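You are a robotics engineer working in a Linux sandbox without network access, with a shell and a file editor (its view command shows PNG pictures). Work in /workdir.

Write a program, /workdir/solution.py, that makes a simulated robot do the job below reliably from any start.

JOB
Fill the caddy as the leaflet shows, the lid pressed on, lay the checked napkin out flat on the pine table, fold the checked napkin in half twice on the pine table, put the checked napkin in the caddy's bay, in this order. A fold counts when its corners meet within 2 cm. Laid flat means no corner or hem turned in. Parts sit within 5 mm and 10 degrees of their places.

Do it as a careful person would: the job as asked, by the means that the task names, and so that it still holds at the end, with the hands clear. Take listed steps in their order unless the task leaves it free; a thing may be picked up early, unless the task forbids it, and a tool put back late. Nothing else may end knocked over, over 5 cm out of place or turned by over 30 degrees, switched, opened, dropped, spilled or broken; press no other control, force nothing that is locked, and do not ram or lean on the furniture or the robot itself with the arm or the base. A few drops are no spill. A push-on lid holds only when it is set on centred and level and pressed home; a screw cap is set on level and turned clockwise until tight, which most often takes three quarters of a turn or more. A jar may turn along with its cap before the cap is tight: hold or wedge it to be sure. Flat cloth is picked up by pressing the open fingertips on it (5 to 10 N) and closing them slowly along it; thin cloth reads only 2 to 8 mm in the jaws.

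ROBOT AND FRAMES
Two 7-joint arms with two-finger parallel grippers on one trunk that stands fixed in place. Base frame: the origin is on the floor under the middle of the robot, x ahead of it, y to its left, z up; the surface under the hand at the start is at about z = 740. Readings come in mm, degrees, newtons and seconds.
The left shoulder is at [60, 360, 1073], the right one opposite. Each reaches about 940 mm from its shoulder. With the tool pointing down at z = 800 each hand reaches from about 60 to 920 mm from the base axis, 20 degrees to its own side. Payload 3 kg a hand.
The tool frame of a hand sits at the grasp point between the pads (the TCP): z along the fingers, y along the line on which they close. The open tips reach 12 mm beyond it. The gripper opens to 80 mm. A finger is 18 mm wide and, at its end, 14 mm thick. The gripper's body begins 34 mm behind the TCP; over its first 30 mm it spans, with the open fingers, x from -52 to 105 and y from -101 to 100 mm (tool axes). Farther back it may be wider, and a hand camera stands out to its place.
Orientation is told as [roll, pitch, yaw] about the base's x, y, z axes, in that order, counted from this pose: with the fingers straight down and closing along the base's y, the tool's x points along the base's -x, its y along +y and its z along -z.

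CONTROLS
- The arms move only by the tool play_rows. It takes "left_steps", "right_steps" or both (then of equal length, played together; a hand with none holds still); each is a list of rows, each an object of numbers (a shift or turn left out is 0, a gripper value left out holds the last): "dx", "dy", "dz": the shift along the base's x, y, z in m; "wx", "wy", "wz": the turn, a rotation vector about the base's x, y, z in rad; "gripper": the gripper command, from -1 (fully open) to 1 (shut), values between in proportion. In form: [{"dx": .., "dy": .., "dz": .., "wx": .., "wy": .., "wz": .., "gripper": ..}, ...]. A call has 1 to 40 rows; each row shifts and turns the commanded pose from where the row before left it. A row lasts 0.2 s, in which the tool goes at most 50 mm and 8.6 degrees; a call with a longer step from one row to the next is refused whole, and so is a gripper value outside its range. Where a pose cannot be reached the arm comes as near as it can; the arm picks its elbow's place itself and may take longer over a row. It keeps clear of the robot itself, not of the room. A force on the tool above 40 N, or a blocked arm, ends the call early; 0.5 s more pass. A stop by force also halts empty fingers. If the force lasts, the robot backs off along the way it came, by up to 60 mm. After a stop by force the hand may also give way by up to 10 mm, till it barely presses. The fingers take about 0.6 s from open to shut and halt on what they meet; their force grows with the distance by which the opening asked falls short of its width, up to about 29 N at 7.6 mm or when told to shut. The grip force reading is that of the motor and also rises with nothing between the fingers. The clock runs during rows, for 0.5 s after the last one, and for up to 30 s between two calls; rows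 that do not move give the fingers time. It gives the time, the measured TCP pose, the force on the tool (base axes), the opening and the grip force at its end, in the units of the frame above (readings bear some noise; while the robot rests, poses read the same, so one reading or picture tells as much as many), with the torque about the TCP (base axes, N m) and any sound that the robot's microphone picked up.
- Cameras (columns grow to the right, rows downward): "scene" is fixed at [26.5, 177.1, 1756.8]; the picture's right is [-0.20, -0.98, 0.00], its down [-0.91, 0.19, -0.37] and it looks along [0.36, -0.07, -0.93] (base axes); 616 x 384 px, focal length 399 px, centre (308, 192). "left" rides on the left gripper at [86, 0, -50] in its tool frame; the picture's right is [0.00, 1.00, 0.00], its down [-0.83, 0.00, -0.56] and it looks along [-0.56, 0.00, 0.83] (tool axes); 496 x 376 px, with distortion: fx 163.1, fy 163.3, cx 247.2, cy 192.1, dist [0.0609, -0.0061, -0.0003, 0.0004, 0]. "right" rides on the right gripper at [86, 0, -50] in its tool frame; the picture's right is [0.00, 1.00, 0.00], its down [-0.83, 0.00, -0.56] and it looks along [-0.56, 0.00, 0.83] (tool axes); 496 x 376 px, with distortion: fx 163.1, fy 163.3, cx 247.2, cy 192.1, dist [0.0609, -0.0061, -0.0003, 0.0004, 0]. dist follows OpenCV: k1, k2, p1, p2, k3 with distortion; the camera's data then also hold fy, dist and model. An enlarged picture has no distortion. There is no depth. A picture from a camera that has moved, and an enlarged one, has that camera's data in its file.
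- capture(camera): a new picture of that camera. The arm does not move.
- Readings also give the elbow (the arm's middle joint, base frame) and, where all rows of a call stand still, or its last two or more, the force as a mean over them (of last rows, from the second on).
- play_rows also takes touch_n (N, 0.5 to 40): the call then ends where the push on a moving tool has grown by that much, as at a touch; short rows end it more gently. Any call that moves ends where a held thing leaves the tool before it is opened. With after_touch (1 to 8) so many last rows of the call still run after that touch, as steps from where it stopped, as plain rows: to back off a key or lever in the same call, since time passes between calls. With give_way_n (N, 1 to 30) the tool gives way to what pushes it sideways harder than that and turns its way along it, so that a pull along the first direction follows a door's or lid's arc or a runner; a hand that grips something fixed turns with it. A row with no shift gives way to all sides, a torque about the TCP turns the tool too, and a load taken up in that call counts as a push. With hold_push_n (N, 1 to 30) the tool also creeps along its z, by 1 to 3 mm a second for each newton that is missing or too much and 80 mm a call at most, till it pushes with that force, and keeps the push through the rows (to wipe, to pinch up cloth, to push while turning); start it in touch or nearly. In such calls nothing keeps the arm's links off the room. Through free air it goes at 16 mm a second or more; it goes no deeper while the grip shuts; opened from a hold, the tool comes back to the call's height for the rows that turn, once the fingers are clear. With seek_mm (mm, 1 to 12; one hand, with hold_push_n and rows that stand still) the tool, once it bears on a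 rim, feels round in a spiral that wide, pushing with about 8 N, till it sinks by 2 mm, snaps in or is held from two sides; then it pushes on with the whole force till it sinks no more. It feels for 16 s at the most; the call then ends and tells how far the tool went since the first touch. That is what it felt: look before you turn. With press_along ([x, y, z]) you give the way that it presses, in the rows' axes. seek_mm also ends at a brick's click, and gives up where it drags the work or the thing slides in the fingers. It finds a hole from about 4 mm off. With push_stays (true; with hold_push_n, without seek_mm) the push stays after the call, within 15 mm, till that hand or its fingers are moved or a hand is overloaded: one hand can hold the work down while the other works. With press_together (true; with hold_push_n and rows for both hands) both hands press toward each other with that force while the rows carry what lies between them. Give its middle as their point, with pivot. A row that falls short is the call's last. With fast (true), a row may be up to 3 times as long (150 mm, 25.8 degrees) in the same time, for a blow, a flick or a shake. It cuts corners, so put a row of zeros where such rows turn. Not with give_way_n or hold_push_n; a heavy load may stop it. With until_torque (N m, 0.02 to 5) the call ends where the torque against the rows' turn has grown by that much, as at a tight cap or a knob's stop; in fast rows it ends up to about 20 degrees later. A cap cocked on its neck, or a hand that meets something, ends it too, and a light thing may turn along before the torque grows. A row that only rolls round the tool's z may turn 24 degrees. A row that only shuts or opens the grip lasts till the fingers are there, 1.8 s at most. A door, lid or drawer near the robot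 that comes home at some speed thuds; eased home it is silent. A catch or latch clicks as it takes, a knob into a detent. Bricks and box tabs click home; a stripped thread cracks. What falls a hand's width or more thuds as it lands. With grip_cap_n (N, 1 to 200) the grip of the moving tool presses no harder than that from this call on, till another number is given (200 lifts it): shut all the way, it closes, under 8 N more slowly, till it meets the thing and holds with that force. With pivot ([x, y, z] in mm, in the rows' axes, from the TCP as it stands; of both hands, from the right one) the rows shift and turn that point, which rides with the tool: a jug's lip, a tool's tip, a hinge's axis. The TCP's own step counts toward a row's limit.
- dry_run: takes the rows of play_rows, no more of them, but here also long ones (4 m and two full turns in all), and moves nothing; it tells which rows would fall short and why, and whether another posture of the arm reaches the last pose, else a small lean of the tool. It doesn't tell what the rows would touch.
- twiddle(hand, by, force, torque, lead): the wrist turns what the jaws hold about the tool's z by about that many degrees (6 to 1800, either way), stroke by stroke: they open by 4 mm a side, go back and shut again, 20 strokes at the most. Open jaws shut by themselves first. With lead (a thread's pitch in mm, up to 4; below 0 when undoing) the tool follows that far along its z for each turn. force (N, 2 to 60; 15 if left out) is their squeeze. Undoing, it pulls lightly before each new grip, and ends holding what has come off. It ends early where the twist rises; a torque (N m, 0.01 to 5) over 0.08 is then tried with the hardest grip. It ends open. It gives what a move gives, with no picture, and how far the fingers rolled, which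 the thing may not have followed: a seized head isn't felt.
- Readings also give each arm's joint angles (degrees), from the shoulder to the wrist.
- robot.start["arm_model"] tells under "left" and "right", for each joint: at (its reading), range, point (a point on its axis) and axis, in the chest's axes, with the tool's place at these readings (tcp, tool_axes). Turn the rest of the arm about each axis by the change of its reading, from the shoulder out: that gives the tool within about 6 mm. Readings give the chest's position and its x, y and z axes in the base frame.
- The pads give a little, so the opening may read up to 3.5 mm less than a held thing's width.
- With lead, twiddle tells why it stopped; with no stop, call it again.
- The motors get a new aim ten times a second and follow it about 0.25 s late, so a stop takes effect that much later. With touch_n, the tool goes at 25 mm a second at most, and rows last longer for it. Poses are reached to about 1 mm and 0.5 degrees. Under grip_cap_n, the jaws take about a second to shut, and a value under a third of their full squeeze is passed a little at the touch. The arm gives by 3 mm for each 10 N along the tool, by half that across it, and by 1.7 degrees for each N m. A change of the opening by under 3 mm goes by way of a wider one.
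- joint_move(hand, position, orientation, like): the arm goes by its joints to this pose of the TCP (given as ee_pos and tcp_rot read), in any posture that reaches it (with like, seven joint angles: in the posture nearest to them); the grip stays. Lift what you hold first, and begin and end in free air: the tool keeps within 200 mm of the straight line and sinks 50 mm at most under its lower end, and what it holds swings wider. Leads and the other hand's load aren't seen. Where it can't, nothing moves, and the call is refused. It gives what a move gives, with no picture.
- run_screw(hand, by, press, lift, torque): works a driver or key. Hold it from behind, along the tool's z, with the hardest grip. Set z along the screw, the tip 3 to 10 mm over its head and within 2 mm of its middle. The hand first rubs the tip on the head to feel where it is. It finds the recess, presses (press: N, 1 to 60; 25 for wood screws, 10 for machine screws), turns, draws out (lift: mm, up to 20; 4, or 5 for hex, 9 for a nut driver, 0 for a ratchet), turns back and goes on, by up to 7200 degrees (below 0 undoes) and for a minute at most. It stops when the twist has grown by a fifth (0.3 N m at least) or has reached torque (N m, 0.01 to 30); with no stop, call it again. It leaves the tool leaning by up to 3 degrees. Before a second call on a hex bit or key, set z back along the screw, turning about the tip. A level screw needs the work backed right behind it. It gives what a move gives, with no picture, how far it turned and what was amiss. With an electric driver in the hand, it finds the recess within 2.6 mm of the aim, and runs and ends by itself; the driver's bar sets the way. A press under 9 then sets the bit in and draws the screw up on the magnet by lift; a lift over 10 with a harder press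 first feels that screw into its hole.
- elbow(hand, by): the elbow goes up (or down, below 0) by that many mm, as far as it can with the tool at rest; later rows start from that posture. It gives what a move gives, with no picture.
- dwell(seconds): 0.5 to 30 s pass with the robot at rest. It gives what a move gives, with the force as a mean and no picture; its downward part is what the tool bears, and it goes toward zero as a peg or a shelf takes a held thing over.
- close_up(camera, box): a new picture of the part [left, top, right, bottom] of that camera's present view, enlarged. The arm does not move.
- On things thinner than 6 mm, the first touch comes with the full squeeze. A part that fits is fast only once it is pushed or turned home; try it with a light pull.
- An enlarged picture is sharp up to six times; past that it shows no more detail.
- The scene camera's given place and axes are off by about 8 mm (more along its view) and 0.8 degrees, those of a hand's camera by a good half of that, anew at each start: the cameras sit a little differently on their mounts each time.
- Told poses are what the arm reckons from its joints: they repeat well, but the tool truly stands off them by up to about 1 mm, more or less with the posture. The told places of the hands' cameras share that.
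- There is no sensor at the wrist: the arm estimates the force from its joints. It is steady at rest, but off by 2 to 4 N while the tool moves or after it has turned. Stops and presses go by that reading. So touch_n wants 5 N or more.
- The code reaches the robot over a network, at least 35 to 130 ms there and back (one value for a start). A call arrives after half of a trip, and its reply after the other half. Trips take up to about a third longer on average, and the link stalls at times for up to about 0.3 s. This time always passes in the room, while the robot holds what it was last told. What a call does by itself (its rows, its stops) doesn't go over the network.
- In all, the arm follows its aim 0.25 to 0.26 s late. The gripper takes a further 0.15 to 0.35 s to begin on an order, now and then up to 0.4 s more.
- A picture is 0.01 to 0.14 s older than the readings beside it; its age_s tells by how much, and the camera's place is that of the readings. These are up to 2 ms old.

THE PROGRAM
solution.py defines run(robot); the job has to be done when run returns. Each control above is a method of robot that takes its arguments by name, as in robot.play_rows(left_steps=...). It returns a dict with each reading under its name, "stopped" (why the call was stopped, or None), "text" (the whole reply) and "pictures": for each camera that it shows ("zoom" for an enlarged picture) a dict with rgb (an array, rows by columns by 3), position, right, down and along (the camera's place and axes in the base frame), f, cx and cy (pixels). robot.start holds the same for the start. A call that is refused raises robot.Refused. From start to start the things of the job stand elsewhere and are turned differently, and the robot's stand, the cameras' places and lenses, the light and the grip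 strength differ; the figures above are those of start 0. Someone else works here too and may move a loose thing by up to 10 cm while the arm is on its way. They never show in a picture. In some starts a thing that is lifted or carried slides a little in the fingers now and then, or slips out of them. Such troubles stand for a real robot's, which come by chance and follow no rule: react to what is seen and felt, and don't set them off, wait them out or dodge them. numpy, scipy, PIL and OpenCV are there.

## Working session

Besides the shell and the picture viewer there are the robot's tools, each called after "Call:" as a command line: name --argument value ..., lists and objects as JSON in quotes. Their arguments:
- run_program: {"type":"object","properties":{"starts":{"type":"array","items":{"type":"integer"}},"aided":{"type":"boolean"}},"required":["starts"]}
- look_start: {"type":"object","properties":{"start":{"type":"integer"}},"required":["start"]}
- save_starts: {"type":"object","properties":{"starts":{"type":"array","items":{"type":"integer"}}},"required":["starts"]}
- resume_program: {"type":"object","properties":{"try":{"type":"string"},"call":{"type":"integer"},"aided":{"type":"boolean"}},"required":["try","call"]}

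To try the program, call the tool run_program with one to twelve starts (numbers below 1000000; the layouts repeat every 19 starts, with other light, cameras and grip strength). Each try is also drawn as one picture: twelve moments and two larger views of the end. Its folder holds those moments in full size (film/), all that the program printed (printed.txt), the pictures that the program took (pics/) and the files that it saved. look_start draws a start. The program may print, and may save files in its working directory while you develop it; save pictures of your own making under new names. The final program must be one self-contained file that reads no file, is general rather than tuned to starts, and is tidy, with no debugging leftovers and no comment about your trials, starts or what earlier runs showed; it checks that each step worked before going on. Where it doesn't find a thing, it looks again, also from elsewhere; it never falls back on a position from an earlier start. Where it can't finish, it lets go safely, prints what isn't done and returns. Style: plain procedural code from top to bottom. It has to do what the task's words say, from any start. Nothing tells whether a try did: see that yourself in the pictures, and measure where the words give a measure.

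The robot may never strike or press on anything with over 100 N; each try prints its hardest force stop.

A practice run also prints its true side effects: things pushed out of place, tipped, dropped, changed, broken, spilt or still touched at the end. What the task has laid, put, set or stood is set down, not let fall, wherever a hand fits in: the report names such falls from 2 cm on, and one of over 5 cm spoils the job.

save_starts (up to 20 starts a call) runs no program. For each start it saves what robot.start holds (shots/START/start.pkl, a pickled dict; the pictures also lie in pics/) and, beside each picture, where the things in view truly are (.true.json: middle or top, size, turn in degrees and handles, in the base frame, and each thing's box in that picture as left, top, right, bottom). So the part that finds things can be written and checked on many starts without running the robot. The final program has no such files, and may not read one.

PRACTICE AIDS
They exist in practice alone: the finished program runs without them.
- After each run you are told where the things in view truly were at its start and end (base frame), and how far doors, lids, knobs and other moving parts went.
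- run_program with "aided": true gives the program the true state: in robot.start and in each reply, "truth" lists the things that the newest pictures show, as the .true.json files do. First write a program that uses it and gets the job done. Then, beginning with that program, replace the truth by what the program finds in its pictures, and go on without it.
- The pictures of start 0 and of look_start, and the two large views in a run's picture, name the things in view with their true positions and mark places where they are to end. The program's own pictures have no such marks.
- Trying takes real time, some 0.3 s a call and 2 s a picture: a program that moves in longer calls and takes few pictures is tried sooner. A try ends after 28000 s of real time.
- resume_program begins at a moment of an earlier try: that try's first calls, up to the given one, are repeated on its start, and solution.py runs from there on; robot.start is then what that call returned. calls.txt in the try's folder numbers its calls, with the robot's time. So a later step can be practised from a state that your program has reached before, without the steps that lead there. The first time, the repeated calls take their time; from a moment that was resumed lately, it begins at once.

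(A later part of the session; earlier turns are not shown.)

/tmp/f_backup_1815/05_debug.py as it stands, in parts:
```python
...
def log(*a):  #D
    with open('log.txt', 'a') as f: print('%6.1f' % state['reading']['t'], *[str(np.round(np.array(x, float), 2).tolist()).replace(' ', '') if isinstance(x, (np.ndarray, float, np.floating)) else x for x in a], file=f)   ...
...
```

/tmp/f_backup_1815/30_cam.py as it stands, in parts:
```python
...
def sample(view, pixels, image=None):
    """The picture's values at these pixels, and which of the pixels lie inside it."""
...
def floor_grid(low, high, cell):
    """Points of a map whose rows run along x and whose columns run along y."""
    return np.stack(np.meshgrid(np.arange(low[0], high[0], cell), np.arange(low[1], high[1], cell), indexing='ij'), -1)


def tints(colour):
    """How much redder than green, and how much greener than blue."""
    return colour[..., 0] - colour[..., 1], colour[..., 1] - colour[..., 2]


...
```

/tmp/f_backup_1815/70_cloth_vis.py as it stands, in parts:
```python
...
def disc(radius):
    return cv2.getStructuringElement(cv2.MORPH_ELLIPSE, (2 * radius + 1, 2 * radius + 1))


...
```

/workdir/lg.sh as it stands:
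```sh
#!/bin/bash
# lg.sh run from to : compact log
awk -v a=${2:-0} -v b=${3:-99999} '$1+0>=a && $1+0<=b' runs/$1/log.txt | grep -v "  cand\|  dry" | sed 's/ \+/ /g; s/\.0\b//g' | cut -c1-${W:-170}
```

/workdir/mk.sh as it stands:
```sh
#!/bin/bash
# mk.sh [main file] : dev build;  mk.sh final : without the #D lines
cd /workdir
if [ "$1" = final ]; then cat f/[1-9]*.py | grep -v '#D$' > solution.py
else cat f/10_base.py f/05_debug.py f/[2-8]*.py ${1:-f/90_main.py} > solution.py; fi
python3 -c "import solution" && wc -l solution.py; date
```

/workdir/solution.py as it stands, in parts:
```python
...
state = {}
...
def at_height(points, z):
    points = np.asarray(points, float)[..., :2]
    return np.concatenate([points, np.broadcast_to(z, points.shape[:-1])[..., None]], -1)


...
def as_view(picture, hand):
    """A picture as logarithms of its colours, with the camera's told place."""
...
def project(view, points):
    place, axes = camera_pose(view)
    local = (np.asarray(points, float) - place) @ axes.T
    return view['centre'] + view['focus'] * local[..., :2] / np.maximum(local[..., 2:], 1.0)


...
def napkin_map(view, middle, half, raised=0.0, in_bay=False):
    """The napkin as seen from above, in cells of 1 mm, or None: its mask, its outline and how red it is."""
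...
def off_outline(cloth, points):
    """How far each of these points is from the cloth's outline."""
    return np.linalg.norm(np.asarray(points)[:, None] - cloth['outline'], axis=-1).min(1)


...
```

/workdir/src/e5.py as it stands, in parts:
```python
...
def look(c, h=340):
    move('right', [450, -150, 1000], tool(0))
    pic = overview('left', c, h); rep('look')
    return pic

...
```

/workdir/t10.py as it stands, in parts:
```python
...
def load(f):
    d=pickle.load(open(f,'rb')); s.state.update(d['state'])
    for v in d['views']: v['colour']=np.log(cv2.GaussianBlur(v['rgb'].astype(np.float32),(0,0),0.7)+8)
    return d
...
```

Call:
run_program --starts '[0,19,38,57,76,95,114,133,152,171,190,209]' --aided true

```text
start 0: the program ran to its end; ended at 130 s after 81 calls; force stops 6, the hardest at 40 N; side effects: none; picture: runs/064_start0/film.png
truly, at the start (base frame, mm): supper caddy middle [495.0, -41.0, 755.0], turned -90.0 degrees; chili shaker middle [261.0, 58.0, 772.0], turned -145.0 degrees; salt shaker middle [364.0, 163.0, 772.0], turned 178.0 degrees; pepper shaker middle [347.0, 3.0, 784.0], turned -169.0 degrees; butter pot middle [286.0, 191.0, 761.0], turned -9.0 degrees; butter pot lid middle [310.0, -243.0, 753.0], turned 76.0 degrees; checked napkin middle [447.0, 365.0, 754.0], its own corners [[479.0, 393.0, 741.0], [528.0, 325.0, 746.0], [481.0, 238.0, 741.0], [339.0, 461.0, 741.0]], 33% lying open; pine table top [645.0, 250.0, 740.0], turned 90.0 degrees; caddy's bay top [495.0, -5.0, 746.0], turned 90.0 degrees; shaker board middle [320.0, -35.0, 746.0], turned -90.0 degrees; caddy leaflet middle [846.0, 238.0, 873.0], turned -90.0 degrees
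truly, at the end (base frame, mm): supper caddy middle [495.0, -41.0, 755.0], turned -90.0 degrees; chili shaker middle [261.0, 58.0, 772.0], turned -145.0 degrees; salt shaker middle [364.0, 163.0, 772.0], turned 178.0 degrees; pepper shaker middle [347.0, 3.0, 784.0], turned -169.0 degrees; butter pot middle [286.0, 191.0, 761.0], turned -9.0 degrees; butter pot lid middle [310.0, -243.0, 753.0], turned 76.0 degrees; checked napkin middle [447.0, 367.0, 753.0], its own corners [[479.0, 393.0, 741.0], [529.0, 325.0, 746.0], [479.0, 237.0, 741.0], [345.0, 473.0, 741.0]], 34% lying open; pine table top [645.0, 250.0, 740.0], turned 90.0 degrees; caddy's bay top [495.0, -5.0, 746.0], turned 90.0 degrees; shaker board middle [320.0, -35.0, 746.0], turned -90.0 degrees; caddy leaflet middle [846.0, 238.0, 873.0], turned -90.0 degrees

start 19: the program ran to its end; ended at 159 s after 86 calls; force stops 1, the hardest at 40 N; side effects: none; picture: runs/064_start19/film.png
truly, at the start (base frame, mm): supper caddy middle [495.0, -41.0, 755.0], turned -90.0 degrees; chili shaker middle [261.0, 58.0, 772.0], turned -145.0 degrees; salt shaker middle [364.0, 163.0, 772.0], turned 178.0 degrees; pepper shaker middle [347.0, 3.0, 784.0], turned -169.0 degrees; butter pot middle [286.0, 191.0, 761.0], turned -9.0 degrees; butter pot lid middle [310.0, -243.0, 753.0], turned 76.0 degrees; checked napkin middle [447.0, 365.0, 754.0], its own corners [[479.0, 393.0, 741.0], [528.0, 325.0, 746.0], [481.0, 238.0, 741.0], [339.0, 461.0, 741.0]], 33% lying open; pine table top [645.0, 250.0, 740.0], turned 90.0 degrees; caddy's bay top [495.0, -5.0, 746.0], turned 90.0 degrees; shaker board middle [320.0, -35.0, 746.0], turned -90.0 degrees
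truly, at the end (base frame, mm): supper caddy middle [495.0, -41.0, 755.0], turned -90.0 degrees; chili shaker middle [261.0, 58.0, 772.0], turned -145.0 degrees; salt shaker middle [364.0, 163.0, 772.0], turned 178.0 degrees; pepper shaker middle [347.0, 3.0, 784.0], turned -169.0 degrees; butter pot middle [286.0, 191.0, 761.0], turned -9.0 degrees; butter pot lid middle [310.0, -243.0, 753.0], turned 76.0 degrees; checked napkin middle [450.0, 368.0, 754.0], its own corners [[479.0, 393.0, 741.0], [528.0, 325.0, 746.0], [477.0, 234.0, 741.0], [376.0, 469.0, 741.0]], 31% lying open; pine table top [645.0, 250.0, 740.0], turned 90.0 degrees; caddy's bay top [495.0, -5.0, 746.0], turned 90.0 degrees; shaker board middle [320.0, -35.0, 746.0], turned -90.0 degrees

start 38: the program ran to its end; ended at 133 s after 77 calls; force stops 1, the hardest at 42 N; side effects: none; picture: runs/064_start38/film.png
truly, at the start (base frame, mm): supper caddy middle [495.0, -41.0, 755.0], turned -90.0 degrees; chili shaker middle [261.0, 58.0, 772.0], turned -145.0 degrees; salt shaker middle [364.0, 163.0, 772.0], turned 178.0 degrees; pepper shaker middle [347.0, 3.0, 784.0], turned -169.0 degrees; butter pot middle [286.0, 191.0, 761.0], turned -9.0 degrees; butter pot lid middle [310.0, -243.0, 753.0], turned 76.0 degrees; checked napkin middle [447.0, 365.0, 754.0], its own corners [[478.0, 394.0, 741.0], [528.0, 325.0, 746.0], [481.0, 238.0, 741.0], [339.0, 461.0, 741.0]], 33% lying open; pine table top [645.0, 250.0, 740.0], turned 90.0 degrees; caddy's bay top [495.0, -5.0, 746.0], turned 90.0 degrees; shaker board middle [320.0, -35.0, 746.0], turned -90.0 degrees; caddy leaflet middle [846.0, 238.0, 873.0], turned -90.0 degrees
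truly, at the end (base frame, mm): supper caddy middle [495.0, -41.0, 755.0], turned -90.0 degrees; chili shaker middle [261.0, 58.0, 772.0], turned -145.0 degrees; salt shaker middle [364.0, 163.0, 772.0], turned 178.0 degrees; pepper shaker middle [347.0, 3.0, 784.0], turned -169.0 degrees; butter pot middle [286.0, 191.0, 761.0], turned -9.0 degrees; butter pot lid middle [310.0, -243.0, 753.0], turned 76.0 degrees; checked napkin middle [450.0, 370.0, 754.0], its own corners [[478.0, 394.0, 741.0], [528.0, 325.0, 746.0], [474.0, 237.0, 741.0], [381.0, 484.0, 741.0]], 31% lying open; pine table top [645.0, 250.0, 740.0], turned 90.0 degrees; caddy's bay top [495.0, -5.0, 746.0], turned 90.0 degrees; shaker board middle [320.0, -35.0, 746.0], turned -90.0 degrees; caddy leaflet middle [846.0, 238.0, 873.0], turned -90.0 degrees

start 57: the program ran to its end; ended at 162 s after 98 calls; force stops 18, the hardest at 40 N; side effects: none; picture: runs/064_start57/film.png
truly, at the start (base frame, mm): supper caddy middle [495.0, -41.0, 755.0], turned -90.0 degrees; chili shaker middle [261.0, 58.0, 772.0], turned -145.0 degrees; salt shaker middle [364.0, 163.0, 772.0], turned 178.0 degrees; pepper shaker middle [347.0, 3.0, 784.0], turned -169.0 degrees; butter pot middle [286.0, 191.0, 761.0], turned -9.0 degrees; butter pot lid middle [310.0, -243.0, 753.0], turned 76.0 degrees; checked napkin middle [447.0, 365.0, 754.0], its own corners [[478.0, 394.0, 741.0], [528.0, 325.0, 746.0], [481.0, 238.0, 741.0], [339.0, 461.0, 741.0]], 33% lying open; pine table top [645.0, 250.0, 740.0], turned 90.0 degrees; caddy's bay top [495.0, -5.0, 746.0], turned 90.0 degrees; shaker board middle [320.0, -35.0, 746.0], turned -90.0 degrees; caddy leaflet middle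 [846.0, 238.0, 873.0], turned -90.0 degrees
truly, at the end (base frame, mm): supper caddy middle [495.0, -41.0, 755.0], turned -90.0 degrees; chili shaker middle [261.0, 58.0, 772.0], turned -145.0 degrees; salt shaker middle [364.0, 163.0, 772.0], turned 178.0 degrees; pepper shaker middle [347.0, 3.0, 784.0], turned -169.0 degrees; butter pot middle [286.0, 191.0, 761.0], turned -9.0 degrees; butter pot lid middle [310.0, -243.0, 753.0], turned 76.0 degrees; checked napkin middle [448.0, 368.0, 754.0], its own corners [[478.0, 394.0, 741.0], [528.0, 325.0, 746.0], [479.0, 234.0, 741.0], [341.0, 468.0, 741.0]], 33% lying open; pine table top [645.0, 250.0, 740.0], turned 90.0 degrees; caddy's bay top [495.0, -5.0, 746.0], turned 90.0 degrees; shaker board middle [320.0, -35.0, 746.0], turned -90.0 degrees

start 76: the program ran to its end; ended at 153 s after 103 calls; force stops 17, the hardest at 40 N; side effects: none; picture: runs/064_start76/film.png
truly, at the start (base frame, mm): supper caddy middle [495.0, -41.0, 755.0], turned -90.0 degrees; chili shaker middle [261.0, 58.0, 772.0], turned -145.0 degrees; salt shaker middle [364.0, 163.0, 772.0], turned 178.0 degrees; pepper shaker middle [347.0, 3.0, 784.0], turned -169.0 degrees; butter pot middle [286.0, 191.0, 761.0], turned -9.0 degrees; butter pot lid middle [310.0, -243.0, 753.0], turned 76.0 degrees; checked napkin middle [447.0, 365.0, 754.0], its own corners [[479.0, 393.0, 741.0], [528.0, 325.0, 746.0], [481.0, 238.0, 741.0], [339.0, 461.0, 741.0]], 33% lying open; pine table top [645.0, 250.0, 740.0], turned 90.0 degrees; caddy's bay top [495.0, -5.0, 746.0], turned 90.0 degrees; caddy leaflet middle [846.0, 238.0, 873.0], turned -90.0 degrees; shaker board middle [320.0, -35.0,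 746.0], turned -90.0 degrees
truly, at the end (base frame, mm): supper caddy middle [495.0, -41.0, 755.0], turned -90.0 degrees; chili shaker middle [261.0, 58.0, 772.0], turned -145.0 degrees; salt shaker middle [364.0, 163.0, 772.0], turned 178.0 degrees; pepper shaker middle [347.0, 3.0, 784.0], turned -169.0 degrees; butter pot middle [286.0, 191.0, 761.0], turned -9.0 degrees; butter pot lid middle [310.0, -243.0, 753.0], turned 76.0 degrees; checked napkin middle [449.0, 369.0, 753.0], its own corners [[479.0, 393.0, 741.0], [528.0, 325.0, 746.0], [475.0, 236.0, 741.0], [357.0, 479.0, 746.0]], 32% lying open; pine table top [645.0, 250.0, 740.0], turned 90.0 degrees; caddy's bay top [495.0, -5.0, 746.0], turned 90.0 degrees; caddy leaflet middle [846.0, 238.0, 873.0], turned -90.0 degrees; shaker board middle [320.0, -35.0, 746.0], turned -90.0 degrees

start 95: the program ran to its end; ended at 137 s after 76 calls; force stops 0; side effects: none; picture: runs/064_start95/film.png
truly, at the start (base frame, mm): supper caddy middle [495.0, -41.0, 755.0], turned -90.0 degrees; chili shaker middle [261.0, 58.0, 772.0], turned -145.0 degrees; salt shaker middle [364.0, 163.0, 772.0], turned 178.0 degrees; pepper shaker middle [347.0, 3.0, 784.0], turned -169.0 degrees; butter pot middle [286.0, 191.0, 761.0], turned -9.0 degrees; butter pot lid middle [310.0, -243.0, 753.0], turned 76.0 degrees; checked napkin middle [447.0, 365.0, 754.0], its own corners [[479.0, 393.0, 741.0], [528.0, 325.0, 746.0], [481.0, 238.0, 741.0], [339.0, 461.0, 741.0]], 33% lying open; pine table top [645.0, 250.0, 740.0], turned 90.0 degrees; caddy's bay top [495.0, -5.0, 746.0], turned 90.0 degrees; shaker board middle [320.0, -35.0, 746.0], turned -90.0 degrees; caddy leaflet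 middle [846.0, 238.0, 873.0], turned -90.0 degrees
truly, at the end (base frame, mm): supper caddy middle [495.0, -41.0, 755.0], turned -90.0 degrees; chili shaker middle [261.0, 58.0, 772.0], turned -145.0 degrees; salt shaker middle [364.0, 163.0, 772.0], turned 178.0 degrees; pepper shaker middle [347.0, 3.0, 784.0], turned -169.0 degrees; butter pot middle [286.0, 191.0, 761.0], turned -9.0 degrees; butter pot lid middle [310.0, -243.0, 753.0], turned 76.0 degrees; checked napkin middle [450.0, 367.0, 753.0], its own corners [[479.0, 393.0, 741.0], [531.0, 326.0, 745.0], [476.0, 232.0, 741.0], [362.0, 477.0, 742.0]], 33% lying open; pine table top [645.0, 250.0, 740.0], turned 90.0 degrees; caddy's bay top [495.0, -5.0, 746.0], turned 90.0 degrees; shaker board middle [320.0, -35.0, 746.0], turned -90.0 degrees; caddy leaflet middle [846.0, 238.0, 873.0], turned -90.0 degrees

start 114: the program ran to its end; ended at 170 s after 107 calls; force stops 21, the hardest at 40 N; side effects: none; picture: runs/064_start114/film.png
truly, at the start (base frame, mm): supper caddy middle [495.0, -41.0, 755.0], turned -90.0 degrees; chili shaker middle [261.0, 58.0, 772.0], turned -145.0 degrees; salt shaker middle [364.0, 163.0, 772.0], turned 178.0 degrees; pepper shaker middle [347.0, 3.0, 784.0], turned -169.0 degrees; butter pot middle [286.0, 191.0, 761.0], turned -9.0 degrees; butter pot lid middle [310.0, -243.0, 753.0], turned 76.0 degrees; checked napkin middle [447.0, 365.0, 754.0], its own corners [[479.0, 393.0, 741.0], [528.0, 325.0, 746.0], [481.0, 238.0, 741.0], [339.0, 461.0, 741.0]], 33% lying open; pine table top [645.0, 250.0, 740.0], turned 90.0 degrees; caddy's bay top [495.0, -5.0, 746.0], turned 90.0 degrees; shaker board middle [320.0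, -35.0, 746.0], turned -90.0 degrees
truly, at the end (base frame, mm): supper caddy middle [495.0, -41.0, 755.0], turned -90.0 degrees; chili shaker middle [261.0, 58.0, 772.0], turned -145.0 degrees; salt shaker middle [364.0, 163.0, 772.0], turned 178.0 degrees; pepper shaker middle [347.0, 3.0, 784.0], turned -169.0 degrees; butter pot middle [286.0, 191.0, 761.0], turned -9.0 degrees; butter pot lid middle [310.0, -243.0, 753.0], turned 76.0 degrees; checked napkin middle [448.0, 370.0, 754.0], its own corners [[479.0, 393.0, 741.0], [528.0, 325.0, 746.0], [479.0, 238.0, 741.0], [336.0, 472.0, 741.0]], 34% lying open; pine table top [645.0, 250.0, 740.0], turned 90.0 degrees; caddy's bay top [495.0, -5.0, 746.0], turned 90.0 degrees; shaker board middle [320.0, -35.0, 746.0], turned -90.0 degrees

start 133: the program ran to its end; ended at 130 s after 78 calls; force stops 4, the hardest at 40 N; side effects: none; picture: runs/064_start133/film.png
truly, at the start (base frame, mm): supper caddy middle [495.0, -41.0, 755.0], turned -90.0 degrees; chili shaker middle [261.0, 58.0, 772.0], turned -145.0 degrees; salt shaker middle [364.0, 163.0, 772.0], turned 178.0 degrees; pepper shaker middle [347.0, 3.0, 784.0], turned -169.0 degrees; butter pot middle [286.0, 191.0, 761.0], turned -9.0 degrees; butter pot lid middle [310.0, -243.0, 753.0], turned 76.0 degrees; checked napkin middle [447.0, 365.0, 754.0], its own corners [[479.0, 393.0, 741.0], [528.0, 325.0, 746.0], [481.0, 238.0, 741.0], [339.0, 461.0, 741.0]], 33% lying open; pine table top [645.0, 250.0, 740.0], turned 90.0 degrees; caddy's bay top [495.0, -5.0, 746.0], turned 90.0 degrees; caddy leaflet middle [846.0, 238.0, 873.0], turned -90.0 degrees; shaker board middle [320.0, -35.0, 746.0],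 turned -90.0 degrees
truly, at the end (base frame, mm): supper caddy middle [495.0, -41.0, 755.0], turned -90.0 degrees; chili shaker middle [261.0, 58.0, 772.0], turned -145.0 degrees; salt shaker middle [364.0, 163.0, 772.0], turned 178.0 degrees; pepper shaker middle [347.0, 3.0, 784.0], turned -169.0 degrees; butter pot middle [286.0, 191.0, 761.0], turned -9.0 degrees; butter pot lid middle [310.0, -243.0, 753.0], turned 76.0 degrees; checked napkin middle [449.0, 369.0, 753.0], its own corners [[479.0, 393.0, 741.0], [529.0, 325.0, 746.0], [479.0, 238.0, 741.0], [348.0, 476.0, 741.0]], 33% lying open; pine table top [645.0, 250.0, 740.0], turned 90.0 degrees; caddy's bay top [495.0, -5.0, 746.0], turned 90.0 degrees; caddy leaflet middle [846.0, 238.0, 873.0], turned -90.0 degrees; shaker board middle [320.0, -35.0, 746.0], turned -90.0 degrees

start 152: the program ran to its end; ended at 157 s after 86 calls; force stops 0; side effects: none; picture: runs/064_start152/film.png
truly, at the start (base frame, mm): supper caddy middle [495.0, -41.0, 755.0], turned -90.0 degrees; chili shaker middle [261.0, 58.0, 772.0], turned -145.0 degrees; salt shaker middle [364.0, 163.0, 772.0], turned 178.0 degrees; pepper shaker middle [347.0, 3.0, 784.0], turned -169.0 degrees; butter pot middle [286.0, 191.0, 761.0], turned -9.0 degrees; butter pot lid middle [310.0, -243.0, 753.0], turned 76.0 degrees; checked napkin middle [447.0, 365.0, 754.0], its own corners [[478.0, 394.0, 741.0], [528.0, 325.0, 746.0], [481.0, 238.0, 741.0], [339.0, 461.0, 741.0]], 33% lying open; pine table top [645.0, 250.0, 740.0], turned 90.0 degrees; caddy's bay top [495.0, -5.0, 746.0], turned 90.0 degrees; caddy leaflet middle [846.0, 238.0, 873.0], turned -90.0 degrees; shaker board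 middle [320.0, -35.0, 746.0], turned -90.0 degrees
truly, at the end (base frame, mm): supper caddy middle [495.0, -41.0, 755.0], turned -90.0 degrees; chili shaker middle [261.0, 58.0, 772.0], turned -145.0 degrees; salt shaker middle [364.0, 163.0, 772.0], turned 178.0 degrees; pepper shaker middle [347.0, 3.0, 784.0], turned -169.0 degrees; butter pot middle [286.0, 191.0, 761.0], turned -9.0 degrees; butter pot lid middle [310.0, -243.0, 753.0], turned 76.0 degrees; checked napkin middle [449.0, 369.0, 753.0], its own corners [[478.0, 394.0, 741.0], [528.0, 325.0, 746.0], [475.0, 236.0, 741.0], [362.0, 477.0, 743.0]], 32% lying open; pine table top [645.0, 250.0, 740.0], turned 90.0 degrees; caddy's bay top [495.0, -5.0, 746.0], turned 90.0 degrees; caddy leaflet middle [846.0, 238.0, 873.0], turned -90.0 degrees; shaker board middle [320.0, -35.0, 746.0], turned -90.0 degrees

start 171: the program ran to its end; ended at 122 s after 78 calls; force stops 4, the hardest at 40 N; side effects: none; picture: runs/064_start171/film.png
truly, at the start (base frame, mm): supper caddy middle [495.0, -41.0, 755.0], turned -90.0 degrees; chili shaker middle [261.0, 58.0, 772.0], turned -145.0 degrees; salt shaker middle [364.0, 163.0, 772.0], turned 178.0 degrees; pepper shaker middle [347.0, 3.0, 784.0], turned -169.0 degrees; butter pot middle [286.0, 191.0, 761.0], turned -9.0 degrees; butter pot lid middle [310.0, -243.0, 753.0], turned 76.0 degrees; checked napkin middle [447.0, 365.0, 754.0], its own corners [[479.0, 393.0, 741.0], [528.0, 325.0, 746.0], [481.0, 238.0, 741.0], [339.0, 461.0, 741.0]], 33% lying open; pine table top [645.0, 250.0, 740.0], turned 90.0 degrees; caddy's bay top [495.0, -5.0, 746.0], turned 90.0 degrees; shaker board middle [320.0,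 -35.0, 746.0], turned -90.0 degrees; caddy leaflet middle [846.0, 238.0, 873.0], turned -90.0 degrees
truly, at the end (base frame, mm): supper caddy middle [495.0, -41.0, 755.0], turned -90.0 degrees; chili shaker middle [261.0, 58.0, 772.0], turned -145.0 degrees; salt shaker middle [364.0, 163.0, 772.0], turned 178.0 degrees; pepper shaker middle [347.0, 3.0, 784.0], turned -169.0 degrees; butter pot middle [286.0, 191.0, 761.0], turned -9.0 degrees; butter pot lid middle [310.0, -243.0, 753.0], turned 76.0 degrees; checked napkin middle [450.0, 368.0, 753.0], its own corners [[479.0, 393.0, 741.0], [529.0, 325.0, 747.0], [477.0, 236.0, 741.0], [355.0, 470.0, 741.0]], 32% lying open; pine table top [645.0, 250.0, 740.0], turned 90.0 degrees; caddy's bay top [495.0, -5.0, 746.0], turned 90.0 degrees; shaker board middle [320.0, -35.0, 746.0], turned -90.0 degrees; caddy leaflet middle [846.0, 238.0, 873.0], turned -90.0 degrees

start 190: the program ran to its end; ended at 121 s after 78 calls; force stops 4, the hardest at 46 N; side effects: none; picture: runs/064_start190/film.png
truly, at the start (base frame, mm): supper caddy middle [495.0, -41.0, 755.0], turned -90.0 degrees; chili shaker middle [261.0, 58.0, 772.0], turned -145.0 degrees; salt shaker middle [364.0, 163.0, 772.0], turned 178.0 degrees; pepper shaker middle [347.0, 3.0, 784.0], turned -169.0 degrees; butter pot middle [286.0, 191.0, 761.0], turned -9.0 degrees; butter pot lid middle [310.0, -243.0, 753.0], turned 76.0 degrees; checked napkin middle [447.0, 365.0, 754.0], its own corners [[479.0, 393.0, 741.0], [528.0, 325.0, 746.0], [481.0, 238.0, 741.0], [339.0, 461.0, 741.0]], 33% lying open; pine table top [645.0, 250.0, 740.0], turned 90.0 degrees; caddy's bay top [495.0, -5.0, 746.0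], turned 90.0 degrees; caddy leaflet middle [846.0, 238.0, 873.0], turned -90.0 degrees; shaker board middle [320.0, -35.0, 746.0], turned -90.0 degrees
truly, at the end (base frame, mm): supper caddy middle [495.0, -41.0, 755.0], turned -90.0 degrees; chili shaker middle [261.0, 58.0, 772.0], turned -145.0 degrees; salt shaker middle [364.0, 163.0, 772.0], turned 178.0 degrees; pepper shaker middle [347.0, 3.0, 784.0], turned -169.0 degrees; butter pot middle [286.0, 191.0, 761.0], turned -9.0 degrees; butter pot lid middle [310.0, -243.0, 753.0], turned 76.0 degrees; checked napkin middle [449.0, 369.0, 753.0], its own corners [[479.0, 393.0, 741.0], [528.0, 325.0, 746.0], [475.0, 237.0, 741.0], [349.0, 475.0, 741.0]], 32% lying open; pine table top [645.0, 250.0, 740.0], turned 90.0 degrees; caddy's bay top [495.0, -5.0, 746.0], turned 90.0 degrees; caddy leaflet middle [846.0, 238.0, 873.0], turned -90.0 degrees; shaker board middle [320.0, -35.0, 746.0], turned -90.0 degrees

start 209: the program ran to its end; ended at 121 s after 75 calls; force stops 1, the hardest at 40 N; side effects: none; picture: runs/064_start209/film.png
truly, at the start (base frame, mm): supper caddy middle [495.0, -41.0, 755.0], turned -90.0 degrees; chili shaker middle [261.0, 58.0, 772.0], turned -145.0 degrees; salt shaker middle [364.0, 163.0, 772.0], turned 178.0 degrees; pepper shaker middle [347.0, 3.0, 784.0], turned -169.0 degrees; butter pot middle [286.0, 191.0, 761.0], turned -9.0 degrees; butter pot lid middle [310.0, -243.0, 753.0], turned 76.0 degrees; checked napkin middle [447.0, 365.0, 754.0], its own corners [[479.0, 393.0, 741.0], [528.0, 325.0, 746.0], [481.0, 238.0, 741.0], [339.0, 461.0, 741.0]], 33% lying open; pine table top [645.0, 250.0, 740.0], turned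 90.0 degrees; caddy's bay top [495.0, -5.0, 746.0], turned 90.0 degrees; shaker board middle [320.0, -35.0, 746.0], turned -90.0 degrees; caddy leaflet middle [846.0, 238.0, 873.0], turned -90.0 degrees
truly, at the end (base frame, mm): supper caddy middle [495.0, -41.0, 755.0], turned -90.0 degrees; chili shaker middle [261.0, 58.0, 772.0], turned -145.0 degrees; salt shaker middle [364.0, 163.0, 772.0], turned 178.0 degrees; pepper shaker middle [347.0, 3.0, 784.0], turned -169.0 degrees; butter pot middle [286.0, 191.0, 761.0], turned -9.0 degrees; butter pot lid middle [310.0, -243.0, 753.0], turned 76.0 degrees; checked napkin middle [449.0, 368.0, 753.0], its own corners [[479.0, 393.0, 741.0], [529.0, 325.0, 746.0], [478.0, 235.0, 741.0], [340.0, 472.0, 741.0]], 33% lying open; pine table top [645.0, 250.0, 740.0], turned 90.0 degrees; caddy's bay top [495.0, -5.0, 746.0], turned 90.0 degrees; shaker board middle [320.0, -35.0, 746.0], turned -90.0 degrees; caddy leaflet middle [846.0, 238.0, 873.0], turned -90.0 degrees
```

```bash
cd /workdir; python3 - <<'E'
import glob
VAR = {0: (0, 0, 0), 1: (15, 0, 0), 2: (-15, 0, 0), 3: (25, 0, 0), 4: (0, 6, 0), 5: (15, 6, 0), 6: (25, 6, 0), 7: (15, 3, 0), 8: (0, 0, -200),
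       9: (15, 6, -200), 10: (0, 3, 0), 11: (-15, 6, 0)}
R={}
for f in glob.glob('runs/064*/log.txt'):
    for l in open(f):
        w=l.split()
        if w[1]=='RESULT': R.setdefault(int(w[2]),[f[9:-8]]).append('%s:%s/%s'%(w[3][:2],w[5],w[9]))
for k in sorted(R): print(k,VAR[k],*R[k])
E
```

```text
0 (0, 0, 0) start57 ba:0.0/1 co:0.0/7 ba:0.0/1 cl:1.6/8 ba:0.0/0 cl:1.8/0 ba:0.0/1
1 (15, 0, 0) start114 ba:0.0/3 co:0.0/5 ba:0.0/1 cl:1.9/0 ba:0.0/0 cl:1.9/9 ba:0.0/3
2 (-15, 0, 0) start76 ba:0.0/0 co:1.1/0 ba:0.0/1 cl:0.0/4 ba:0.0/0 cl:1.6/9 ba:0.0/3
3 (25, 0, 0) start133 ba:0.0/1 co:1.8/0 ba:0.0/0 cl:1.8/2 ba:0.0/0 cl:0.0/1 ba:0.0/0
4 (0, 6, 0) start95 ba:0.0/0 co:1.8/0 ba:0.0/0 cl:0.0/0 ba:0.0/0 cl:1.5/0 ba:0.0/0
5 (15, 6, 0) start190 ba:0.0/1 co:1.9/0 ba:0.0/1 cl:1.9/0 ba:0.0/1 cl:1.9/0 ba:0.0/1
6 (25, 6, 0) start209 ba:0.0/0 co:1.9/0 ba:0.0/0 cl:1.9/1 ba:0.0/0 cl:1.9/0 ba:0.0/0
7 (15, 3, 0) start171 ba:0.0/0 co:1.8/0 ba:0.0/0 cl:1.9/0 ba:0.0/1 cl:1.6/0 ba:0.0/3
8 (0, 0, -200) start19 ba:0.0/0 co:2.0/0 ba:0.0/0 cl:2.0/0 ba:0.0/1 cl:0.8/0 ba:0.0/0
9 (15, 6, -200) start152 ba:0.0/0 co:1.9/0 ba:0.0/0 cl:1.9/0 ba:0.0/0 cl:1.9/0 ba:0.0/0
10 (0, 3, 0) start38 ba:0.0/0 co:1.8/0 ba:0.0/1 cl:2.1/0 ba:0.0/0 cl:0.0/0 ba:0.0/0
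11 (-15, 6, 0) start0 ba:0.0/1 co:1.5/2 ba:0.0/1 cl:0.0/0 ba:0.0/2 cl:0.0/0 ba:0.0/0
```

```bash
cd /workdir && W=150 ./lg.sh 064_start19 0 112 | sed 's/{.stops.*//' | head -70
```

```text
 1.4 #1 L[449.3,400.3,950][-0.2,0,-30.1] F[0.3,-0.3,0] g80 j-1,-15,-4 R[484.3,23.1,1026.7][0,0,0] F[0.2,0.6,0.7] g80 j37,6,4 
 3.5 #3 L[376.5,636.8,820][2.1,0,-50] F[0,-0.9,-2.8] g80 j-16,11,-21 
 4.8 #4 L[299.7,569.4,805.2][2.2,0,-49.9] F[0.1,0.1,-1.8] g80 j-16,4,-19 
 7.8 #5 
 9.6 #6 L[299.4,569.8,763.5][2.1,0,-49.9] F[0.3,-0.7,-1.8] g34.4 j57,65,-68 
 11.5 #7 L[299.6,569.6,753.7][1.9,0,-49.9] F[0.5,-1.1,2.3] g34.4 j56,65,-66 
 11.5 press 0.7
 14.1 #8 L[314.6,581.2,752.9][1.7,-0.1,-50] F[-3.4,-5.5,3.8] g0 j54,67,-66 
 15.1 #9 
 16 #10 L[314.8,582.2,769.3][1.9,-0.1,-50] F[-0.7,-0.7,-1.5] g0 j55,66,-70 
 16 pinch 0
 16 RESULT 8 bare gap 0 time 8.2 stops 0
 17.4 #11 L[314.7,582.1,769.3][1.9,-0.1,-50] F[-0.5,-1.1,-1.3] g30 j55,66,-70 
 19 #12 L[314.9,581.6,849.9][1.9,-0.1,-50] F[-0.9,-1.3,-1.9] g30 j65,63,-88 
 20.9 #13 L[460.8,485.3,819.9][0.3,0.2,-55.1] F[1,-1.8,-1.1] g80 j72,66,-78 
 20.9 elbow left [72,66,-79,145,85,64,-124] [228.9, 103.9, 1185]
 23.5 #14 {'left hand out of reach, approached as far as the arm can': 'row 1'}
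 24.7 #15 L[346.8,449.7,805.1][0.2,0,-55] F[-0.5,-1.1,-1.9] g80 j8,2,-22 
 27.7 #16 {'left hand out of reach, approached as far as the arm can': 'row 1'}
 29.6 #17 L[347.3,449.7,764.1][0,0,-55] F[-1.3,-0.7,-1.4] g42 j79,56,-67 
 31.8 #18 L[347.2,450.1,753.3][-0.2,-0.1,-55] F[-0.4,-2.2,9] g42 j78,57,-65 
 31.8 press 0.3
 40.6 #19 L[346.5,450.2,753.4][0.2,0.2,-54.6] F[1.1,-0.8,6.4] g2 j78,57,-65 
 41.5 #20 
 42.5 #21 L[346.8,450,767.8][0.2,0.3,-54.6] F[0.9,-0.9,-1.7] g2 j80,56,-68 
 42.5 pinch 2
 42.5 RESULT 8 corner gap 2 time 14.8 stops 0
 43.5 #22 L[346.8,449.7,756.1][0.2,0.3,-54.6] F[0,-0.4,-1.4] g2 j78,57,-65 
 44.9 #23 L[346.9,449.7,756.1][0.2,0.3,-54.6] F[-0.2,-0.4,-1.1] g30 j78,57,-65 
 46.4 #24 L[346.4,449.7,850][0.2,0.3,-54.6] F[-0.2,-0.4,-1.6] g30 j96,54,-91 
 48.3 #25 L[386.1,625.9,820.4][1.8,-0.3,-40.2] F[-0.1,0.1,-1.1] g80 j47,54,-75 
 48.3 elbow left [48,55,-76,146,80,52,-131] [299.9, 213.9, 1240.1]
 50.2 #26 {'left hand out of reach, approached as far as the arm can': 'row 1'}
 52.1 #27 L[300.6,554.9,803.9][1.9,-0.2,-40.2] F[0.5,-0.7,-1] g80 j9,5,-37 
 54.7 #28 
 56.5 #29 L[299.1,555.1,764.1][1.9,-0.2,-39.8] F[0.7,0.5,0] g34.4 j63,68,-68 
 58.6 #30 L[300.1,554.4,753.4][1.7,-0.2,-39.7] F[1.2,0.2,3.7] g34.4 j62,69,-66 
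 58.6 press 0.4
 61.2 #31 L[311.8,569,752.8][1.5,0,-40.2] F[-1.3,-4.6,3.8] g0 j58,70,-67 
 62.2 #32 
 63.1 #33 L[311.5,569.7,769.3][1.7,0,-40.2] F[0.8,-1.1,-1.2] g0 j60,69,-70 
 63.1 pinch 0
 63.1 RESULT 8 bare gap 0 time 8.4 stops 0
 64.5 #34 L[311.5,569.7,769.2][1.7,0,-40.2] F[0.7,-1.2,-1.3] g30 j60,69,-70 
 66.1 #35 L[311.7,568.9,849.7][1.7,-0.1,-40.2] F[0.3,-1.2,-2.5] g30 j69,67,-88 
 69 #36 L[472.2,435.3,820.4][2.2,0.1,-89.9] F[-2,-0.9,-1.6] g79.6 j80,68,-79 
 69 elbow left [80,69,-79,146,88,66,-154] [190, 78, 1173.2]
 71.8 #37 {'left hand out of reach, approached as far as the arm can': 'row 1'}
 73.7 #38 L[370.9,415.8,804.4][2.2,0.1,-89.9] F[-2.1,-0.7,-2.3] g79.6 j9,4,-14 
 76.7 #39 {'left hand out of reach, approached as far as the arm can': 'row 1'}
 78.6 #40 L[369.7,416.1,763.8][1.8,0.2,-89.9] F[-2.3,-1.6,-2.4] g33.6 j86,59,-67 
 80.8 #41 L[370.2,416.4,754.4][1.4,0.1,-89.8] F[-3.2,-1.6,6] g33.6 j84,60,-65 
 80.8 press 1.4
 82.2 #42 
 82.2 press 0.3
 84.5 #43 L[387.1,416.4,754.1][2,-0.2,-90] F[-2.5,-0.5,0.9] g2 j82,60,-65 
 85.5 #44 
 86.5 #45 L[387.5,416.1,768.5][2.1,-0.2,-90] F[-1,-1.3,-2.5] g2 j85,59,-69 
 86.5 pinch 2
 86.5 RESULT 8 cloth gap 2 time 9.8 stops 0
 87.4 #46 L[387.2,415.8,756.2][2.1,-0.2,-90] F[-2.5,-1.6,-1.2] g2 j83,60,-66 
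 88.8 #47 L[387.3,415.9,756.1][2.1,-0.2,-90] F[-2.2,-1.2,-1.3] g30 j83,60,-66 
 90.5 #48 L[387.1,416.5,850.4][2.1,-0.2,-90] F[-1.2,-1,-1.4] g30 j97,56,-89 
 94 #49 L[360.4,653.7,819.9][-0.1,0.4,-20.1] F[0.7,0.5,0] g80 j43,62,-77 
 94 elbow left [44,62,-78,145,82,61,-116] [324, 219.1, 1204]
 96 #50 {'left hand out of reach, approached as far as the arm can': 'row 1'}
 97.2 #51 L[289.5,584.4,804.9][0,0.3,-20] F[0.4,-0.6,-2] g80 j11,6,-46 
 99.6 #52 
 101.6 #53 L[289.4,585,763.9][-0.2,-0.2,-20] F[0.1,-0.8,-0.3] g42 j54,68,-69 
 103.7 #54 L[289.8,584.9,752.4][0,-0.1,-20] F[0.4,-1.3,1.9] g41.6 j53,68,-67 
```

```bash
cd /workdir && ls runs/062_start103/pics | grep png | tail -75 | tr '\n' ' '; cat runs/062_start103/pics/$(ls runs/062_start103/pics | grep json | tail -1) | head -c 600; cat looks.py | head -40
```

```text
496_zoom.png 497_zoom.png 499_zoom.png 508_zoom.png 509_zoom.png 510_zoom.png 511_zoom.png 512_zoom.png 514_zoom.png 524_zoom.png 525_zoom.png 526_zoom.png 527_zoom.png 528_zoom.png 529_zoom.png 531_zoom.png 546_zoom.png 547_zoom.png 548_zoom.png 549_zoom.png 550_zoom.png 553_zoom.png 559_zoom.png 560_zoom.png 561_zoom.png 562_zoom.png 563_zoom.png 564_zoom.png 567_zoom.png 572_zoom.png 573_zoom.png 574_zoom.png 575_zoom.png 576_zoom.png 577_zoom.png 580_zoom.png 586_zoom.png 587_zoom.png 588_zoom.png 589_zoom.png 590_zoom.png 591_zoom.png 592_zoom.png 595_zoom.png 599_zoom.png 600_zoom.png 601_zoom.png 602_zoom.png 603_zoom.png 604_zoom.png 605_zoom.png 608_zoom.png 613_zoom.png 614_zoom.png 615_zoom.png 616_zoom.png 617_zoom.png 618_zoom.png 635_zoom.png 636_zoom.png 637_zoom.png 638_zoom.png 639_zoom.png 640_zoom.png 641_zoom.png 652_zoom.png 653_zoom.png 654_zoom.png 655_zoom.png 656_zoom.png 657_zoom.png 658_zoom.png 661_zoom.png 663_zoom.png 664_zoom.png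 {"position": [435.0, 219.2, 871.4], "right": [-0.8861, -0.4636, 0.0002], "down": [-0.3834, 0.733, 0.5618], "along": [-0.2606, 0.4978, -0.8273], "f": 494.6, "cx": 248.6, "cy": 156.7, "age_s": 0.02}import sys; sys.path.insert(0,'/workdir')
from t17 import *
# looks.py cols size half run[:slice]...   maps of the kept looks
cols,S,half=map(int,sys.argv[1:4]); ims=[]
for a in sys.argv[4:]:
  pre,_,sl=a.partition('@')
  for run in runs(pre):
    fs=sorted(kept(run,'look')+kept(run,'bay'),key=lambda f:int(os.path.basename(f)[1:].split('_')[0]))
    for i,f in list(enumerate(fs))[eval('np.s_[%s]'%(sl or ':'))]:
        d=restore(f,state); v=d['views'][0]; bay='bay' in f
        cl=cmap(v,d['middle'],half,raised=15*bay,in_bay=bay)
        if cl is None: im=cv2.resize(v['rgb'],(S,S))
        else: im=show(cl,[] if bay else [c for c in outline_corners(cl) if c['score']>.5],S=S)
        cv2.putText(im,'%d/%d'%(num(run),i),(3,18),0,.6,(255,255,0),2); ims.append(im)
grid_save(ims,cols)
```

```bash
cd /workdir && python3 - <<'E'
from PIL import Image
fs=['546','553','567','580']
W=Image.new('RGB',(400*4,303))
for i,f in enumerate(fs): W.paste(Image.open('runs/062_start103/pics/%s_zoom.png'%f).resize((400,303)),(400*i,0))
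W.save('v/a.png')
E
```

```text
(no output)
```

View /workdir/v/a.png

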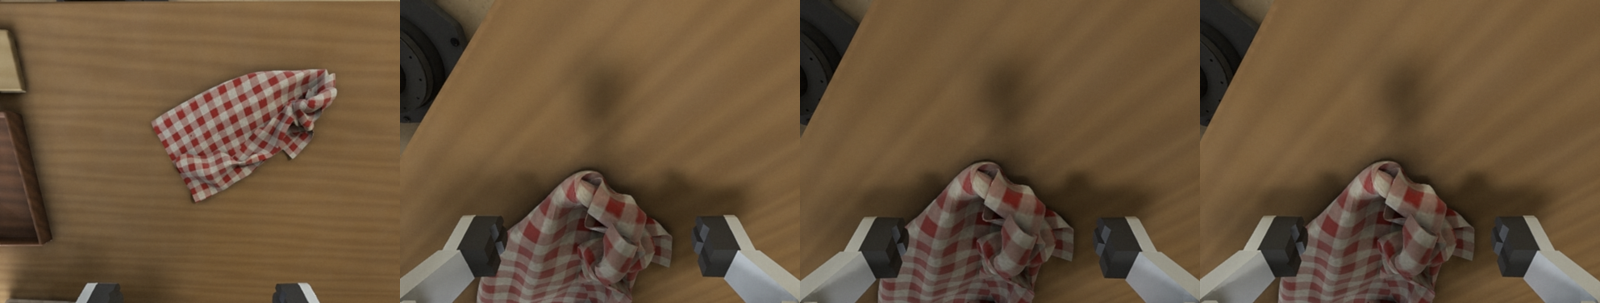

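```bash
cd /workdir && ./mk.sh >/dev/null; cat > t23.py <<'E'
import pickle,glob,json,numpy as np,cv2
from PIL import Image
import solution as s
s.log=lambda *a:None
d=pickle.load(open(sorted(glob.glob('runs/062_start103/k*look.pkl'))[-2],'rb')); s.state.update(d['state'])
p=json.load(open('runs/062_start103/pics/553_zoom.json')); p['rgb']=np.array(Image.open('runs/062_start103/pics/553_zoom.png'))
print({k:v for k,v in p.items() if k!='rgb'})
v=s.as_view(p,'left'); pt=np.array([384.,550])
now=s.napkin_map(v,pt,95)
print(now and (now['middle'],now['share'],s.off_outline(now,[pt]), now['free'].mean()))
print(s.project(v,s.at_height(pt,741)))
if now: cv2.imwrite('v/a.png',np.hstack([now['mask']*255,now['redness']*200]))
E
python3 t23.py
```

```text
{'position': [325.5, 614.5, 863.8], 'right': [0.7313, 0.6821, -0.001], 'down': [0.5658, -0.6059, 0.5594], 'along': [0.3809, -0.4096, -0.8289], 'f': 314.3, 'cx': 249.3, 'cy': 181.2, 'age_s': 0.024}
None
[246.60766283 184.0260353 ]
```

```bash
cd /workdir && cat >> t23.py <<'E'
low=np.round(pt)-95; grid=s.floor_grid(low,low+190,1.0); px=s.project(v,s.at_height(grid,741.5)); colour,seen=s.sample(v,px)
red,yellow=s.tints(colour)
checks = cv2.morphologyEx((seen & (red - yellow > 0.45)).astype(np.uint8), cv2.MORPH_OPEN, s.disc(1))
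around = seen & (cv2.dilate(checks, s.disc(22)) == 0) & (cv2.dilate(checks, s.disc(50)) > 0)
within = (cv2.morphologyEx(checks, cv2.MORPH_CLOSE, s.disc(10)) > 0) & (cv2.dilate(checks, s.disc(2)) == 0)
print(checks.sum(),around.sum(),within.sum())
cv2.imwrite('v/a.png',cv2.resize(np.hstack([np.exp(colour)[...,::-1],np.dstack([checks*255,around*255,within*255])]).astype(np.uint8),None,fx=2,fy=2))
print(s.state['caddy'])
E
python3 t23.py
```

```text
{'position': [325.5, 614.5, 863.8], 'right': [0.7313, 0.6821, -0.001], 'down': [0.5658, -0.6059, 0.5594], 'along': [0.3809, -0.4096, -0.8289], 'f': 314.3, 'cx': 249.3, 'cy': 181.2, 'age_s': 0.024}
None
[246.60766283 184.0260353 ]
699 5917 192
[546.12980223 -90.20546371  89.39047993]
```

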